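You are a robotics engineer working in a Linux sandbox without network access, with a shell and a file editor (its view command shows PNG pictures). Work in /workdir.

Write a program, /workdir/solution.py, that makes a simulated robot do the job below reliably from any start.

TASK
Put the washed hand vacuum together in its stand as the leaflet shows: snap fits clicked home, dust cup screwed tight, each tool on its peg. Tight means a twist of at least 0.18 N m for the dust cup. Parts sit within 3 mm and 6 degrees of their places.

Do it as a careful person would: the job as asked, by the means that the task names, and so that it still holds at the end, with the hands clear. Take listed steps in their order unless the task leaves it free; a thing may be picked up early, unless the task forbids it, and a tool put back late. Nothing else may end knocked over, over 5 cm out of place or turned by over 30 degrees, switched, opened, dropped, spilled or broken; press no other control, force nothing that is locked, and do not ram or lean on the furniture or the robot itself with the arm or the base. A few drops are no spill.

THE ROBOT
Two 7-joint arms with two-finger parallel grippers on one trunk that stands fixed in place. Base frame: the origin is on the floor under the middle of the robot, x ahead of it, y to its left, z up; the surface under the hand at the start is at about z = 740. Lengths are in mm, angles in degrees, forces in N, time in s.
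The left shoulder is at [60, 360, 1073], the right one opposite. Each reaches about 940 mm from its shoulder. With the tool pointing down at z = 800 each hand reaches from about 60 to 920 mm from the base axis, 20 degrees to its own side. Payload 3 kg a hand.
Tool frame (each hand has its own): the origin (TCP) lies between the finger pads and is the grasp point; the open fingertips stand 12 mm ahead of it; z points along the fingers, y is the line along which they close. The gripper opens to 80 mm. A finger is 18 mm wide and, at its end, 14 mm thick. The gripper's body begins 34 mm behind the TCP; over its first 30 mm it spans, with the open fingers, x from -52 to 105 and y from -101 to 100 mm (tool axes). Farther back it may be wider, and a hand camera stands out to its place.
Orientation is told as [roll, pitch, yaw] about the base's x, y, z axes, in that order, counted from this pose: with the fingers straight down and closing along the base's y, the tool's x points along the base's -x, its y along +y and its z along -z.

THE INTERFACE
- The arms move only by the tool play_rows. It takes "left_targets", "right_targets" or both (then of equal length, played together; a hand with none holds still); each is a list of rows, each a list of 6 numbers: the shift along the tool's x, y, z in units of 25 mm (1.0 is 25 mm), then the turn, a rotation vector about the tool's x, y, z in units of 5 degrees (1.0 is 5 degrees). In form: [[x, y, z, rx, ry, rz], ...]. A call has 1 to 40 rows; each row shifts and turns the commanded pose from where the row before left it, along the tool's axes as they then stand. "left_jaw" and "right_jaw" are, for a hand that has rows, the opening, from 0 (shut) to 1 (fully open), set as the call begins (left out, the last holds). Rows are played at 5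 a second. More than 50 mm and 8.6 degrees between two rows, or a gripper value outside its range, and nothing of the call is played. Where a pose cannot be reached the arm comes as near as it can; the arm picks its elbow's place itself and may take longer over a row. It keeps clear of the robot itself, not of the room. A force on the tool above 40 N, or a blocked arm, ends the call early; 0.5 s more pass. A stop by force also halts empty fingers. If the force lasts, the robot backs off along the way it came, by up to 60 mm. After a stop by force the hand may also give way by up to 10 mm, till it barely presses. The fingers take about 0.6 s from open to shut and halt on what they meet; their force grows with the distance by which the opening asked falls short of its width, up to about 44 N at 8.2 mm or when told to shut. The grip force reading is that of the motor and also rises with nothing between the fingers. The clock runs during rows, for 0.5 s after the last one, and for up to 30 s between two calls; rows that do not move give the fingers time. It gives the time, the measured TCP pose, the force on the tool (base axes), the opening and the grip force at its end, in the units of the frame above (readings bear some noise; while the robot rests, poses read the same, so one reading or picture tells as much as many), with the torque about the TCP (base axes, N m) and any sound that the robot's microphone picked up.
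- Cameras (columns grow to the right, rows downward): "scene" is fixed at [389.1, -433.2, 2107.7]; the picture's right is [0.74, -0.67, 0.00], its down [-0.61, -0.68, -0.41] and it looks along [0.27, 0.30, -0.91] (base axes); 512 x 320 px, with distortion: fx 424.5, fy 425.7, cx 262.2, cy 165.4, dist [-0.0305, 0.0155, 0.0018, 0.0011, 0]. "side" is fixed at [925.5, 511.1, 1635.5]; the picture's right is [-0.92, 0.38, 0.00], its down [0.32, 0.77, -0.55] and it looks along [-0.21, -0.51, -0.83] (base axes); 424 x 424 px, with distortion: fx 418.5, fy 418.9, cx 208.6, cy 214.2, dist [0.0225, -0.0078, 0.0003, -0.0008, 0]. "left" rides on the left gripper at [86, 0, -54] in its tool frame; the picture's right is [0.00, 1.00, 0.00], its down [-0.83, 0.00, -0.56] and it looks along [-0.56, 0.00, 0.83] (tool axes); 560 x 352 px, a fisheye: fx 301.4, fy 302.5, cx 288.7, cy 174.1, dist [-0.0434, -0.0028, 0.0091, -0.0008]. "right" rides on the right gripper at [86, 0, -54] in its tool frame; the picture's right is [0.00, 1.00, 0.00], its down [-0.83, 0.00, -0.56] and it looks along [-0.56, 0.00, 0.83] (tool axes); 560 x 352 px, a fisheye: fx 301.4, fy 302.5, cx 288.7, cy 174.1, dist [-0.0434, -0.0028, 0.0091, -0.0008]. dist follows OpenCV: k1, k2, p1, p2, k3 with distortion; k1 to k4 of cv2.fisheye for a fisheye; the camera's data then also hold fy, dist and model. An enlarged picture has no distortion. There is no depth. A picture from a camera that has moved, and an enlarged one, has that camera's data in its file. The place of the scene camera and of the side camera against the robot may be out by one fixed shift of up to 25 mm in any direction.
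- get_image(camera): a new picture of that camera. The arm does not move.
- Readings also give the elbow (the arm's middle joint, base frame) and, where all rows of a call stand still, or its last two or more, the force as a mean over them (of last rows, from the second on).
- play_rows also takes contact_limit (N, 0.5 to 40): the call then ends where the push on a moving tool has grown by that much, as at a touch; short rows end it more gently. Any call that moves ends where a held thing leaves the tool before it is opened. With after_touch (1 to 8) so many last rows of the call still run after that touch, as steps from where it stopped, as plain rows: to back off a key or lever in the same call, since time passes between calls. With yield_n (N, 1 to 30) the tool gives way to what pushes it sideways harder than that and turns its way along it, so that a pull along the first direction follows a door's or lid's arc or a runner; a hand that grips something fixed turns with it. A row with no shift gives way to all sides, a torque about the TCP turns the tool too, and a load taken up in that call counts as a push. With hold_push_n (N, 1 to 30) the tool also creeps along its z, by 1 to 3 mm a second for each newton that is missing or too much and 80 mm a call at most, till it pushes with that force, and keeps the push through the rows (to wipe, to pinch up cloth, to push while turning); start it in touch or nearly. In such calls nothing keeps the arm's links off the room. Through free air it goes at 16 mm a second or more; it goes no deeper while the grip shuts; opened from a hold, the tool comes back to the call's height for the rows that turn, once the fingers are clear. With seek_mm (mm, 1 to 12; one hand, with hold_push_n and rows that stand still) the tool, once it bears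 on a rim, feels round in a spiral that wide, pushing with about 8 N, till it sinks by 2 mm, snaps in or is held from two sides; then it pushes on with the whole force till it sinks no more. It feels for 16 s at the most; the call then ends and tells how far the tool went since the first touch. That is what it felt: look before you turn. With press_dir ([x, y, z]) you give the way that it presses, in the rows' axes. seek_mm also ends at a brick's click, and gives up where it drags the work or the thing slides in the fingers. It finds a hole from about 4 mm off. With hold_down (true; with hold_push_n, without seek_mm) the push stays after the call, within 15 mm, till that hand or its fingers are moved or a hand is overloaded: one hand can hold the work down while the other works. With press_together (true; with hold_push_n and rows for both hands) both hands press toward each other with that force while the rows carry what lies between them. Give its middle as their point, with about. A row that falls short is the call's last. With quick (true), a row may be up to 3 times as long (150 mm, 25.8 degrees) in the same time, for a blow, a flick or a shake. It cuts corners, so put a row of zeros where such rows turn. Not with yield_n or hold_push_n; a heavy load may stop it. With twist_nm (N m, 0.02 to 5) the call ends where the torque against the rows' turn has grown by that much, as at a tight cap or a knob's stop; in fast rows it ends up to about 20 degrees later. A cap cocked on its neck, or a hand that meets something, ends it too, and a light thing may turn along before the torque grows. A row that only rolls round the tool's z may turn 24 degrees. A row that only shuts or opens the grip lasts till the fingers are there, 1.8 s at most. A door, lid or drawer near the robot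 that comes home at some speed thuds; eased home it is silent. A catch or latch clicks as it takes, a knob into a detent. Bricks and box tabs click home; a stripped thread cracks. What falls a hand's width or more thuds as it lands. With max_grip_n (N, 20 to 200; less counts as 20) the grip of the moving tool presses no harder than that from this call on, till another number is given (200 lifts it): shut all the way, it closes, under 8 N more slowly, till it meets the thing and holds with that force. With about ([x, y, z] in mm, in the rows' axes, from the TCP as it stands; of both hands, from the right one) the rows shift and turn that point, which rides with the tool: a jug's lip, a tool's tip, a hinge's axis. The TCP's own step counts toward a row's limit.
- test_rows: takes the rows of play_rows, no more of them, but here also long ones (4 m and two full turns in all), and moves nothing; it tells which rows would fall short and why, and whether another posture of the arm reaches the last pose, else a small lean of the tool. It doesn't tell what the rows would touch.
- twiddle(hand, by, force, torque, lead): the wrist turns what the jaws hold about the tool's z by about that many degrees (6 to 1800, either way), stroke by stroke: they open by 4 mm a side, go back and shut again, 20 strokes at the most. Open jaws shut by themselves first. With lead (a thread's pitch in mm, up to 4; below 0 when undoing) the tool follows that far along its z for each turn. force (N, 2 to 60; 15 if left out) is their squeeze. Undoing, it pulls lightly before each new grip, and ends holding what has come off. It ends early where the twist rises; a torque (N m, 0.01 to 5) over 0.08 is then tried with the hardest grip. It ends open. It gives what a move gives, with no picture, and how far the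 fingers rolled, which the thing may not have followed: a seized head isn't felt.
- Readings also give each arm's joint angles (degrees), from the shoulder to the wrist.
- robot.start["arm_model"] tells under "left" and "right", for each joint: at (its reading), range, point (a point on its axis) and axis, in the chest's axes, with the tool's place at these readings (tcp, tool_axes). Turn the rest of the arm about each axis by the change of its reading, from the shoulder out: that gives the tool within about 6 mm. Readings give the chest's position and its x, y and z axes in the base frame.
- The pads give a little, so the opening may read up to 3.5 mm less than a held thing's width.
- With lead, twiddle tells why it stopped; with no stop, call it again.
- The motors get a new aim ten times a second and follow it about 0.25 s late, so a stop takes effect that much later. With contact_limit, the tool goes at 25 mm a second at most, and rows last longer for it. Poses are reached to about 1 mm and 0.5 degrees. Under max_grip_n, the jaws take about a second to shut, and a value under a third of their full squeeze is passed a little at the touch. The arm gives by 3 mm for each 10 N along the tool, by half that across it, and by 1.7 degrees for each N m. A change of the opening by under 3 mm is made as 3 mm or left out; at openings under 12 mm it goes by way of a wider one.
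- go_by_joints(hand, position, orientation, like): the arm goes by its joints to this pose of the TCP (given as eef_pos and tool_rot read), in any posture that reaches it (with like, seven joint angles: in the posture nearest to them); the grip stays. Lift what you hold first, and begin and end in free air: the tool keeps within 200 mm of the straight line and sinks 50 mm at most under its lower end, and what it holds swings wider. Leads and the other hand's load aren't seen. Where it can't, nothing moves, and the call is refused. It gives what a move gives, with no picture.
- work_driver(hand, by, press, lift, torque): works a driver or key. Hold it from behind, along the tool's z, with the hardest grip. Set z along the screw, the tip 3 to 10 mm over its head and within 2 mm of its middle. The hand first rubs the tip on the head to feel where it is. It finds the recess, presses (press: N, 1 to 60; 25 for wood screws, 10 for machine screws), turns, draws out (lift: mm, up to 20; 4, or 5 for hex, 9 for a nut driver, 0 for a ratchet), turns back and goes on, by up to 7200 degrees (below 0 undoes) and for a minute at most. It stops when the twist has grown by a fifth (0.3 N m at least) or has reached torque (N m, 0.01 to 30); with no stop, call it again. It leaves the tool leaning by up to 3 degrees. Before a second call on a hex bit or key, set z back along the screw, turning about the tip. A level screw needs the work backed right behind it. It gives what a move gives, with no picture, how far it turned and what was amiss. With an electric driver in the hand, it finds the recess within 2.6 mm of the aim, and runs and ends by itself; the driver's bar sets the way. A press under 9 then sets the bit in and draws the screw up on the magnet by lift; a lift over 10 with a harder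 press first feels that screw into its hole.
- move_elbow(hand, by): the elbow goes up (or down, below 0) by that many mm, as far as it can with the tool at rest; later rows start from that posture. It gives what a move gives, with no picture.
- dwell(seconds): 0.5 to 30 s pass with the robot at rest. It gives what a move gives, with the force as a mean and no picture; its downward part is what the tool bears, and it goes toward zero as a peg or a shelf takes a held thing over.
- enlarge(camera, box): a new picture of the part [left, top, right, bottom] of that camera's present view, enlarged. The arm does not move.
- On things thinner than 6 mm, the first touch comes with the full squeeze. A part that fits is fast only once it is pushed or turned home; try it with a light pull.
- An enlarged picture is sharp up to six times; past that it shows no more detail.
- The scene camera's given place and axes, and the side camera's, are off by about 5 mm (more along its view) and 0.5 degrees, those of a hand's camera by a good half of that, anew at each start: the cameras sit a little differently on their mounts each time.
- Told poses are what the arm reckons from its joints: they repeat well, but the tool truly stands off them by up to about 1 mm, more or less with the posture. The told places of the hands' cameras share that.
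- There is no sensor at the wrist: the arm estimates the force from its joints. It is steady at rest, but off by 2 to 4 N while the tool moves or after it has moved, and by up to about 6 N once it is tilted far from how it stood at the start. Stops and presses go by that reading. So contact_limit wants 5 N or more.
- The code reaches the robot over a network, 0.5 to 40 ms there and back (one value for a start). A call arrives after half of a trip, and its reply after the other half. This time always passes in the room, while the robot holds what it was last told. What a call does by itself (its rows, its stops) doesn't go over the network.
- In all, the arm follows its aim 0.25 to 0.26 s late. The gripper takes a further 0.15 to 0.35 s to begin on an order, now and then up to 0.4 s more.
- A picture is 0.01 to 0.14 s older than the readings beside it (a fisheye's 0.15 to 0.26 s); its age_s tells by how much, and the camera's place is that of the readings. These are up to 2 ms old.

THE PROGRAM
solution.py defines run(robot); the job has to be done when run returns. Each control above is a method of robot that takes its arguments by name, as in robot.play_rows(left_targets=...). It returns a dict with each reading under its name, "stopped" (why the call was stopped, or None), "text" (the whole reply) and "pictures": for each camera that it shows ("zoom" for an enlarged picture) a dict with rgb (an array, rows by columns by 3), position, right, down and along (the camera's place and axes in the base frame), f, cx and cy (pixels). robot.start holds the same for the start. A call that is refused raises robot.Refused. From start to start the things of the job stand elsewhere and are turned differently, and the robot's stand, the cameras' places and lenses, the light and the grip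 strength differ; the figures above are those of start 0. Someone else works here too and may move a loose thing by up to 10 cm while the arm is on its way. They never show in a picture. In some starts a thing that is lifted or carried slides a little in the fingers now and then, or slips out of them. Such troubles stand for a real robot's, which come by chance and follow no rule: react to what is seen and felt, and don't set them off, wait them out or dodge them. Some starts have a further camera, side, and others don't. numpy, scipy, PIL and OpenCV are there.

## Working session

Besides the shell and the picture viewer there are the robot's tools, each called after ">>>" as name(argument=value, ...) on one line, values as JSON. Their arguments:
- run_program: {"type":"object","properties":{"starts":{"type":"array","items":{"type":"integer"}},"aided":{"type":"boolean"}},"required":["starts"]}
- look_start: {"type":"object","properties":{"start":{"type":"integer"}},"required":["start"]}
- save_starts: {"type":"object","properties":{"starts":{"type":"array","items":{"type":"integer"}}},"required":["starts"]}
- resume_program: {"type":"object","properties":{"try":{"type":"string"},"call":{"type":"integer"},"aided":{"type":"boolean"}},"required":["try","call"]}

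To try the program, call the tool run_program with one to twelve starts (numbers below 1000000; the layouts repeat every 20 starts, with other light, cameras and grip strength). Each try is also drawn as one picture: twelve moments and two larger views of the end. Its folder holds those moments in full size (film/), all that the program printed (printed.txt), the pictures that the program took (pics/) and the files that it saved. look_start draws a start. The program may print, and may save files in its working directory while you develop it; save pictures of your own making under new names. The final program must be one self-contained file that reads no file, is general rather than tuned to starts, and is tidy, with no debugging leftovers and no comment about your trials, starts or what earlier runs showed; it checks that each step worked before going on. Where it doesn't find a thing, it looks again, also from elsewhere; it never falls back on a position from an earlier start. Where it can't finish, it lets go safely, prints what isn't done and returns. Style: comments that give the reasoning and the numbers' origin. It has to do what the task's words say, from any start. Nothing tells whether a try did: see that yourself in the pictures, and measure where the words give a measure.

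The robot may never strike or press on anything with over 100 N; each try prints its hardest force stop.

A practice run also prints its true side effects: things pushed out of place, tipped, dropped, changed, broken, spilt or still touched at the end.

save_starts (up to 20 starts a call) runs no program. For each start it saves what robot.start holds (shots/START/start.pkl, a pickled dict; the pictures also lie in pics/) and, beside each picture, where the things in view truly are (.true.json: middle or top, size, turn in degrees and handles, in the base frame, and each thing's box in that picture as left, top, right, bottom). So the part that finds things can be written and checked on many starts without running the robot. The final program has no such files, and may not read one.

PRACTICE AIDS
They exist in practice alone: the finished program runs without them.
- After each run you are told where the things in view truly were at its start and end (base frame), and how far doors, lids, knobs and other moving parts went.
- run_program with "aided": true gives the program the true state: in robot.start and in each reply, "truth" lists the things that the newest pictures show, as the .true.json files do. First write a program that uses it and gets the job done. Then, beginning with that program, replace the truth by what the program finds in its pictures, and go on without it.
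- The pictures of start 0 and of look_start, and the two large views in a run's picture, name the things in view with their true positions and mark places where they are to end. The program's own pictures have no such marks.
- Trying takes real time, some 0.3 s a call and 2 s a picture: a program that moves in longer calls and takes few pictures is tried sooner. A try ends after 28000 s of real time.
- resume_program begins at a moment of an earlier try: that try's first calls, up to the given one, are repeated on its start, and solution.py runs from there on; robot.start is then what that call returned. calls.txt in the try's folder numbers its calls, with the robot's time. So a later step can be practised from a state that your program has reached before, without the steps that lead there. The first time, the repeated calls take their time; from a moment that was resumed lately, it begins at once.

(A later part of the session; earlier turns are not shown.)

```bash
cd /workdir; ls runs; for r in 019 020 021 022; do echo == $r; cut -c1-230 runs/${r}_start*/printed.txt | tail -n 42; done
```

```text
002_start0
003_start0
004_start0
004_start5
005_start9
006_start9
007_start9
008_start17
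008_start9
009_start9
010_start9
011_start9
012_start9
013_start9
014_start9
015_start9
016_start9
017_start9
018_start9
019_start9
020_start9
021_start9
022_start9
023_start100
023_start101
023_start102
023_start103
023_start104
023_start105
023_start106
023_start107
023_start108
023_start109
024_start110
024_start111
024_start112
024_start113
024_start114
024_start115
024_start116
024_start117
024_start118
024_start119
== 019
shut 295.0 [677.9, -35.2, 933.5] 100.0 F [1.3, 0.2, 0.0] Tz -0.08 cup -87.0 882.0 motor -95.0 [678.0, -35.0, 859.0] None []
turn 296.6 [679.6, -33.9, 933.1] 70.3 F [-6.0, -2.9, 27.0] Tz -0.12 cup -117.0 881.0 motor -95.0 [679.0, -35.0, 859.0] None []
turn 298.1 [680.2, -34.0, 932.7] 40.3 F [-5.1, -1.6, 28.0] Tz -0.13 cup -147.0 881.0 motor -96.0 [679.0, -34.0, 859.0] None []
turn 299.6 [680.4, -34.2, 932.0] 10.1 F [-3.8, -4.1, 29.2] Tz 0.02 cup -177.0 881.0 motor -96.0 [679.0, -34.0, 859.0] None ['heard: pop']
turn 301.2 [680.7, -34.9, 931.4] -19.9 F [-4.5, -1.3, 28.1] Tz -0.04 cup 153.0 880.0 motor -96.0 [679.0, -34.0, 859.0] None []
turn 302.7 [680.2, -34.6, 930.9] -49.9 F [-4.1, -3.5, 26.4] Tz -0.07 cup 123.0 880.0 motor -96.0 [679.0, -34.0, 859.0] None []
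turn 304.3 [680.0, -34.8, 930.2] -79.8 F [-5.4, -1.6, 27.6] Tz -0.05 cup 93.0 880.0 motor -97.0 [679.0, -34.0, 859.0] None ['heard: snap']
shut 311.1 [678.6, -34.0, 919.4] 100.3 F [-2.6, 0.7, 9.8] Tz -0.09 cup -120.0 882.0 motor -96.0 [679.0, -35.0, 859.0] None []
turn 312.7 [679.8, -33.3, 918.8] 70.6 F [-3.8, -2.3, 29.0] Tz -0.09 cup -150.0 881.0 motor -96.0 [679.0, -35.0, 859.0] None []
turn 314.2 [680.3, -33.6, 918.5] 40.3 F [-4.7, -1.8, 28.3] Tz 0.0 cup 180.0 881.0 motor -96.0 [679.0, -35.0, 859.0] None []
turn 315.8 [680.3, -34.8, 918.1] 10.3 F [-3.2, -4.0, 28.5] Tz -0.09 cup 150.0 881.0 motor -97.0 [679.0, -35.0, 859.0] None []
turn 317.3 [680.5, -35.3, 917.8] -19.5 F [-4.7, -3.7, 28.2] Tz 0.03 cup 120.0 880.0 motor -97.0 [679.0, -35.0, 859.0] None []
turn 318.9 [679.5, -36.1, 917.4] -49.5 F [-3.7, -3.4, 27.6] Tz -0.1 cup 90.0 880.0 motor -97.0 [678.0, -35.0, 859.0] None []
turn 320.4 [679.1, -35.7, 917.1] -79.4 F [-6.1, -6.1, 28.3] Tz -0.06 cup 60.0 880.0 motor -97.0 [679.0, -34.0, 859.0] None []
shut 327.6 [679.3, -33.2, 919.5] 100.0 F [-5.5, -1.7, 29.1] Tz -0.04 cup -123.0 881.0 motor -96.0 [679.0, -34.0, 859.0] None []
turn 329.1 [680.1, -33.6, 919.0] 70.4 F [-4.5, -1.3, 27.4] Tz -0.03 cup -152.0 881.0 motor -96.0 [679.0, -35.0, 859.0] None []
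turn 330.7 [680.4, -33.8, 918.6] 40.0 F [-4.9, -2.4, 29.0] Tz -0.08 cup 177.0 881.0 motor -96.0 [679.0, -34.0, 859.0] None []
turn 332.2 [680.2, -34.8, 918.1] 10.1 F [-3.3, -4.0, 28.7] Tz -0.15 cup 147.0 880.0 motor -96.0 [679.0, -35.0, 859.0] None []
turn 333.8 [680.1, -35.5, 917.7] -20.0 F [-4.7, -4.4, 27.5] Tz -0.03 cup 117.0 880.0 motor -96.0 [679.0, -35.0, 859.0] None []
turn 335.3 [679.5, -35.7, 917.6] -49.7 F [-4.2, -4.1, 28.3] Tz 0.03 cup 87.0 880.0 motor -96.0 [679.0, -34.0, 859.0] None ['heard: snap']
turn 336.9 [679.2, -35.5, 917.3] -79.9 F [-6.7, -5.5, 27.0] Tz -0.06 cup 57.0 879.0 motor -96.0 [679.0, -34.0, 859.0] None []
== 020
shut [678.1, -36.0, 935.7] 100.3 F [0.1, -1.3, 0.0] Tz 0.01 cup -87.0 882.0 mot -95.0  []
cmd [676.6   -36.525 920.56 ]
press [678.1, -35.5, 935.7] 100.3 F [-2.7, -2.9, 24.5] Tz 0.02 cup -87.0 882.0 mot -95.0  []
turn [678.1, -35.5, 935.3] 70.4 F [-2.0, -2.3, 23.9] Tz 0.06 cup -117.0 882.0 mot -95.0  []
turn [677.7, -35.5, 934.9] 40.5 F [-2.2, -1.1, 21.9] Tz -0.03 cup -147.0 881.0 mot -95.0  []
turn [677.8, -35.4, 934.5] 10.4 F [-1.1, -0.9, 21.7] Tz -0.09 cup -177.0 881.0 mot -95.0  []
turn [678.2, -36.0, 934.3] -19.5 F [-1.2, 0.3, 23.5] Tz -0.13 cup 153.0 880.0 mot -95.0  []
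turn [677.8, -35.5, 933.9] -49.6 F [-0.7, -0.8, 25.1] Tz -0.07 cup 123.0 880.0 mot -96.0  []
turn [677.7, -35.6, 933.6] -79.5 F [-0.9, 1.3, 24.1] Tz -0.01 cup 93.0 880.0 mot -96.0  []
shut [678.4, -35.7, 935.6] 100.0 F [-1.1, -0.1, -0.2] Tz -0.15 cup 93.0 880.0 mot -96.0  []
cmd [676.85 -36.6  920.56]
press [678.4, -34.9, 935.6] 100.0 F [-2.7, -1.7, 24.2] Tz -0.13 cup 93.0 880.0 mot -96.0  []
turn [678.0, -35.6, 935.2] 70.2 F [-1.1, 0.0, 22.0] Tz -0.15 cup 63.0 880.0 mot -96.0  []
turn [678.4, -35.4, 934.8] 40.5 F [-3.2, -2.1, 23.2] Tz 0.02 cup 34.0 879.0 mot -96.0  []
turn [678.5, -35.5, 934.6] 10.3 F [-0.5, -0.3, 22.2] Tz -0.11 cup 3.0 879.0 mot -96.0  []
turn [678.2, -35.8, 934.2] -19.6 F [-1.3, -0.4, 23.2] Tz 0.0 cup -27.0 879.0 mot -96.0  []
turn [678.2, -35.3, 933.8] -49.5 F [0.1, -1.4, 23.1] Tz 0.04 cup -57.0 878.0 mot -96.0  []
turn [678.3, -35.2, 933.4] -79.6 F [-1.6, -0.1, 20.8] Tz 0.0 cup -87.0 878.0 mot -96.0  []
shut [678.2, -35.5, 935.9] 100.2 F [-0.8, -0.6, -1.2] Tz -0.1 cup -87.0 878.0 mot -96.0  []
cmd [677.05 -36.5  920.8 ]
press [678.3, -35.2, 935.7] 100.2 F [-2.7, -1.7, 23.5] Tz -0.01 cup -87.0 878.0 mot -96.0  []
turn [678.1, -35.1, 935.6] 70.4 F [-2.2, 0.9, 22.1] Tz 0.04 cup -117.0 878.0 mot -121.0  []
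turn [678.0, -34.7, 935.5] 40.2 F [-2.3, -1.5, 23.9] Tz 0.03 cup -147.0 878.0 mot -151.0  []
turn [678.2, -34.7, 935.4] 10.3 F [-2.1, -0.9, 23.6] Tz -0.05 cup -177.0 878.0 mot 179.0  []
turn [678.5, -35.5, 935.7] -19.8 F [-1.4, -0.8, 24.9] Tz 0.13 cup 153.0 878.0 mot 149.0  []
turn [677.7, -35.4, 935.4] -49.7 F [-1.2, -0.5, 27.6] Tz 0.09 cup 123.0 878.0 mot 119.0  []
turn [677.7, -35.1, 935.4] -79.6 F [-1.8, 0.4, 27.6] Tz 0.04 cup 94.0 878.0 mot 90.0  []
== 021
 368.3 [678.2, -35.1, 936.1] [0.1, 0.3, 139.9] F [0.0, -1.6, -0.3] T [0.19, -0.09, -0.04] w 58.6 0.1 q [12.2, 35.7, 19.3, 89.4, -13.6, 57.2, -104.4] None
shut [678.1, -35.5, 936.2] 139.9 F [0.4, -1.2, -0.5] Tz 0.01 0.23 cup -56.0 878.0 mot -96.0  []
turn 130 [678.0, -35.6, 936.1] 130.0 F [-0.1, 0.1, 0.2] Tz 0.03 0.24 cup -66.0 878.0 mot -96.0  []
turn 120 [678.0, -35.6, 935.9] 120.0 F [-1.4, -1.3, 0.3] Tz -0.04 0.28 cup -76.0 878.0 mot -96.0  []
turn 117 [677.7, -35.9, 935.9] 117.1 F [-1.9, -1.5, -0.1] Tz -0.06 0.31 cup -79.0 878.0 mot -96.0  []
turn 114 [677.9, -35.9, 935.9] 114.0 F [-1.1, -1.9, -1.0] Tz 0.08 0.37 cup -82.0 878.0 mot -96.0  []
turn 111 [677.8, -35.9, 935.8] 110.8 F [-1.3, -0.7, -0.2] Tz -0.03 0.33 cup -85.0 878.0 mot -96.0  []
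turn 108 [677.8, -35.7, 935.8] 108.0 F [-2.3, -2.3, 0.0] Tz -0.02 0.39 cup -88.0 878.0 mot -96.0  []
turn 105 [677.9, -35.6, 935.8] 105.4 F [-3.8, -2.4, -0.3] Tz 0.17 0.23 cup -90.0 878.0 mot -96.0  []
turn 102 [678.0, -35.6, 935.8] 102.7 F [-4.4, -2.0, -0.9] Tz 0.55 -0.16 cup -93.0 878.0 mot -96.0  []
turn 99 [677.6, -36.2, 935.6] 100.3 F [-3.0, -1.6, -0.5] Tz 0.57 -0.14 cup -95.0 878.0 mot -97.0  []
turn 96 [677.7, -35.7, 935.7] 97.8 F [-3.0, -3.7, -1.0] Tz 1.0 -0.59 cup -97.0 878.0 mot -98.0  []
turn 93 [677.5, -35.2, 936.1] 95.2 F [-1.8, -1.0, 0.2] Tz 0.98 -0.6 cup -99.0 878.0 mot -99.0  []
turn 90 [677.8, -35.2, 936.1] 91.3 F [-2.2, -1.4, 0.1] Tz 0.89 -0.3 cup -103.0 878.0 mot -103.0  []
turn 87 [677.5, -35.1, 936.1] 88.2 F [-0.8, -2.4, -0.1] Tz 0.89 -0.24 cup -106.0 878.0 mot -106.0  []
turn 84 [677.5, -35.3, 936.0] 85.1 F [-3.8, -0.3, 0.4] Tz 0.71 -0.16 cup -109.0 878.0 mot -109.0  []
turn 81 [677.5, -35.2, 936.0] 82.1 F [-3.4, -0.4, 1.5] Tz 0.63 -0.02 cup -112.0 878.0 mot -112.0  []
turn 78 [677.6, -35.3, 936.0] 78.8 F [-2.8, -2.0, -0.3] Tz 0.37 0.03 cup -115.0 878.0 mot -115.0  []
turn 75 [677.7, -35.4, 936.0] 75.9 F [-3.5, -0.6, 0.2] Tz 0.61 -0.11 cup -118.0 878.0 mot -118.0  []
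turn 72 [677.4, -35.1, 936.1] 73.6 F [-4.7, -2.5, 0.5] Tz 0.82 -0.35 cup -120.0 878.0 mot -120.0  []
turn 69 [677.5, -35.1, 936.1] 70.7 F [-4.8, 1.3, -0.3] Tz 0.98 -0.45 cup -123.0 878.0 mot -122.0  []
turn 66 [678.0, -34.4, 935.8] 67.8 F [-3.9, 1.2, -0.4] Tz 0.99 -0.46 cup -126.0 878.0 mot -125.0  []
turn 63 [677.6, -34.0, 935.9] 64.6 F [-4.3, 0.6, -0.6] Tz 0.9 -0.41 cup -129.0 878.0 mot -128.0  []
turn 60 [677.5, -33.9, 935.9] 61.7 F [-5.2, 1.3, -0.8] Tz 0.85 -0.39 cup -132.0 878.0 mot -131.0  []
turn 57 [677.0, -33.9, 935.9] 58.4 F [-6.6, 2.8, 0.4] Tz 0.78 -0.4 cup -135.0 878.0 mot -134.0  []
turn 54 [676.7, -33.5, 936.0] 55.7 F [-6.8, 1.4, 0.0] Tz 0.85 -0.4 cup -136.0 878.0 mot -135.0  []
turn 51 [676.5, -33.6, 936.0] 52.6 F [-6.9, 1.0, 1.0] Tz 0.92 -0.33 cup -136.0 878.0 mot -135.0  []
turn 48 [675.9, -33.9, 936.1] 49.7 F [-7.4, 0.6, 0.6] Tz 0.83 -0.33 cup -136.0 878.0 mot -135.0  []
turn 45 [676.2, -33.6, 936.1] 46.3 F [-7.4, 1.9, -0.2] Tz 0.78 -0.29 cup -136.0 878.0 mot -135.0  []
turn 42 [676.1, -33.1, 936.1] 43.4 F [-7.4, 1.2, 1.0] Tz 0.73 -0.27 cup -137.0 878.0 mot -135.0  []
turn 39 [675.8, -33.0, 936.1] 40.2 F [-8.2, 1.1, 0.6] Tz 0.62 -0.17 cup -136.0 878.0 mot -134.0  []
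turn 36 [676.3, -33.1, 936.1] 37.2 F [-6.0, 2.6, -0.5] Tz 0.48 -0.04 cup -136.0 878.0 mot -134.0  []
turn 33 [676.1, -33.5, 936.2] 33.9 F [-8.0, 2.1, -1.4] Tz 0.44 0.04 cup -136.0 878.0 mot -134.0  []
turn 30 [676.2, -33.2, 936.3] 30.7 F [-8.7, 1.8, 0.5] Tz 0.32 0.09 cup -136.0 878.0 mot -134.0  []
turn 27 [676.0, -33.2, 936.2] 28.3 F [-5.5, 1.7, 0.5] Tz 0.74 -0.22 cup -137.0 878.0 mot -134.0  []
turn 24 [676.2, -32.9, 936.2] 26.2 F [-5.4, 1.3, 1.9] Tz 0.97 -0.48 cup -137.0 878.0 mot -135.0  []
turn 21 [675.8, -33.1, 936.3] 23.3 F [-8.1, 0.8, 0.6] Tz 1.08 -0.58 cup -138.0 878.0 mot -135.0  []
turn 18 [675.7, -32.9, 936.4] 19.8 F [-9.1, 1.4, 1.9] Tz 1.01 -0.56 cup -138.0 878.0 mot -135.0  []
turn 15 [675.6, -33.1, 936.4] 16.7 F [-10.1, 0.4, 0.1] Tz 0.87 -0.38 cup -139.0 878.0 mot -136.0  []
turn 12 [675.4, -32.7, 936.5] 13.7 F [-9.0, 1.4, 0.2] Tz 0.89 -0.48 cup -140.0 877.0 mot -137.0  []
turn 9 [675.2, -32.6, 936.7] 10.9 F [-10.2, 1.4, 2.2] Tz 1.03 -0.48 cup -140.0 877.0 mot -138.0  []
turn 6 [674.5, -32.3, 936.9] 7.2 F [-12.2, 1.5, 3.8] Tz 0.63 -0.29 cup -140.0 877.0 mot -137.0  []
== 022
 380.9 [677.5, -36.2, 935.6] [0.0, 0.3, 100.3] F [-2.8, -2.3, -0.1] T [-0.04, 0.21, 0.78] w 47.0 30.0 q [17.2, 34.7, 12.8, 89.9, -9.1, 56.5, -67.4] None
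 380.9 [676.6, -30.3, 832.4] [0.2, 85.8, 99.1] F [-0.5, -1.9, 1.6] T [0.73, 0.4, -0.35] w 47.9 29.5 q [33.1, 53.4, -15.6, 96.0, 121.6, 79.2, 33.5] None
   truth nose cone [767.0, -435.0, 765.0] -81.0 0 [746.0, 784.0]
   truth dust cup [677.0, -35.0, 914.0] -94.0 0 [878.0, 950.0]
at nose cone 401.6 [767.0, -434.9, 759.7] [-0.1, 0.2, 0.1] F [-0.9, 0.1, -0.6] T [0.0, -0.14, -0.01] w 64.0 0.1 []
shut 403.5 [767.0, -434.9, 759.8] [-0.1, 0.2, 0.1] F [-0.6, 0.0, -0.7] T [0.02, -0.11, -0.01] w 47.7 29.8 []
lifted 406.5 [766.4, -434.8, 1000.0] [-0.1, 0.2, 0.1] F [-0.7, -0.3, -0.1] T [-0.03, -0.15, -0.03] w 47.7 29.8 []
   truth nose cone [767.0, -435.0, 1005.0] -81.0 0 [986.0, 1024.0]
nose cone 14 [677.6, -35.3, 968.2] [-0.3  0.5  0.4] [677.0, -35.0, 973.0] [954.0, 993.0] 0 -81.0  []
nose cone 3 [677.6, -35.3, 956.6] [ 0.2  0.4 -0.5] [677.0, -35.0, 961.0] [942.0, 981.0] 0 -81.0  []
nose cone 0 [677.9, -35.1, 956.4] [-1.1  0.6  2.7] [678.0, -35.0, 961.0] [942.0, 981.0] 0 -81.0  []
nose cone -3 [678.0, -35.2, 956.0] [-2.  -0.6  6.5] [678.0, -35.0, 961.0] [942.0, 980.0] 0 -81.0  []
nose cone -6 [679.1, -34.5, 956.1] [-1.1 -1.2 11. ] [679.0, -34.0, 961.0] [942.0, 980.0] 0 -81.0  []
nose cone -9 [678.9, -34.6, 955.9] [-0.5 -0.9 15.9] [679.0, -34.0, 961.0] [942.0, 980.0] 0 -81.0  []
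nose cone -12 [679.7, -34.3, 954.8] [-2.   0.3 19.8] [680.0, -34.0, 960.0] [941.0, 980.0] 1 -81.0  ['heard: snap']
   truth nose cone [678.0, -35.0, 960.0] -80.0 0 [941.0, 979.0]
   truth extension tube [630.0, -443.0, 796.0] -173.0 0 [746.0, 846.0]
 437.5 [630.1, -442.8, 822.1] [0.0, 21.9, -89.7] F [-1.7, -0.5, -0.6] T [0.02, -0.26, -0.09] w 22.9 30.3 []
 438.8 [630.1, -442.9, 952.4] [0.0, 21.9, -89.7] F [-0.9, -0.4, -2.2] T [0.13, -0.26, 0.05] w 22.9 29.7 q [3.6, 16.9, -18.3, 115.2, 31.3, 58.8, 56.6] None
   truth extension tube [679.0, -106.0, 856.0] -173.0 0 [806.0, 906.0]
extension tube 20 [677.9, -105.6, 854.0] [  2.5   4.8 -17.8] [678.0, -106.0, 828.0] [778.0, 878.0] 1 -173.0  ['heard: pop']
   truth extension tube [678.0, -105.0, 810.0] -172.0 0 [760.0, 860.0]
   truth dusting brush [576.0, -459.0, 772.0] 41.0 0 [746.0, 798.0]
at dusting brush 464.0 [575.7, -458.6, 789.6] [-0.2, -0.1, -0.2] F [-0.8, -1.3, -0.7] T [0.12, -0.27, 0.07] w 49.9 0.1 []
shut 465.7 [575.7, -458.6, 789.6] [-0.1, -0.1, 0.2] F [-1.4, -1.0, -1.0] T [0.13, -0.32, 0.06] w 32.0 30.4 []
lifted 468.0 [575.1, -459.0, 959.4] [-0.1, -0.1, 0.2] F [-2.1, -1.7, -1.4] T [0.16, -0.34, -0.03] w 32.0 29.9 []
   truth dusting brush [576.0, -459.0, 942.0] 40.0 0 [916.0, 968.0]
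dusting brush 44 [678.2, -194.4, 848.5] [ 1.9 -0.5 -0.8] [678.0, -194.0, 831.0] [805.0, 857.0] 0 40.0  []
dusting brush 3 [680.8, -194.7, 821.7] [-4.8 -5.6 25.4] [680.0, -194.0, 804.0] [778.0, 831.0] 2 40.0  []
dusting brush 0 [681.0, -194.6, 820.9] [-4.1 -5.4 28.6] [681.0, -194.0, 804.0] [777.0, 831.0] 3 40.0  []
dusting brush -3 [681.7, -194.9, 820.1] [-6.1 -6.6 33.8] [681.0, -194.0, 803.0] [776.0, 830.0] 3 40.0  []
dusting brush -6 [682.7, -194.3, 819.6] [-6.9 -6.9 37.2] [681.0, -194.0, 803.0] [775.0, 831.0] 4 40.0  []
dusting brush -9 [684.0, -193.4, 819.7] [ 0.7 -0.5  2.9] [682.0, -193.0, 803.0] [775.0, 831.0] 5 40.0 stopped in row 2 (right hand): the force on the tool passed its limit at 41 N (the readings are from after the stop); the comman
dusting brush -12 [685.2, -194.5, 818.0] [-0.4 -0.8  3.1] [682.0, -195.0, 802.0] [773.0, 830.0] 7 40.0 stopped in row 10 (right hand): the force on the tool passed its limit at 44 N (the readings are from after the stop); the comm
dusting brush -15 [685.7, -194.6, 817.2] [-0.8  0.5  5.5] [683.0, -194.0, 801.0] [772.0, 831.0] 8 40.0 stopped in row 9 (right hand): the force on the tool passed its limit at 43 N (the readings are from after the stop); the comma
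```

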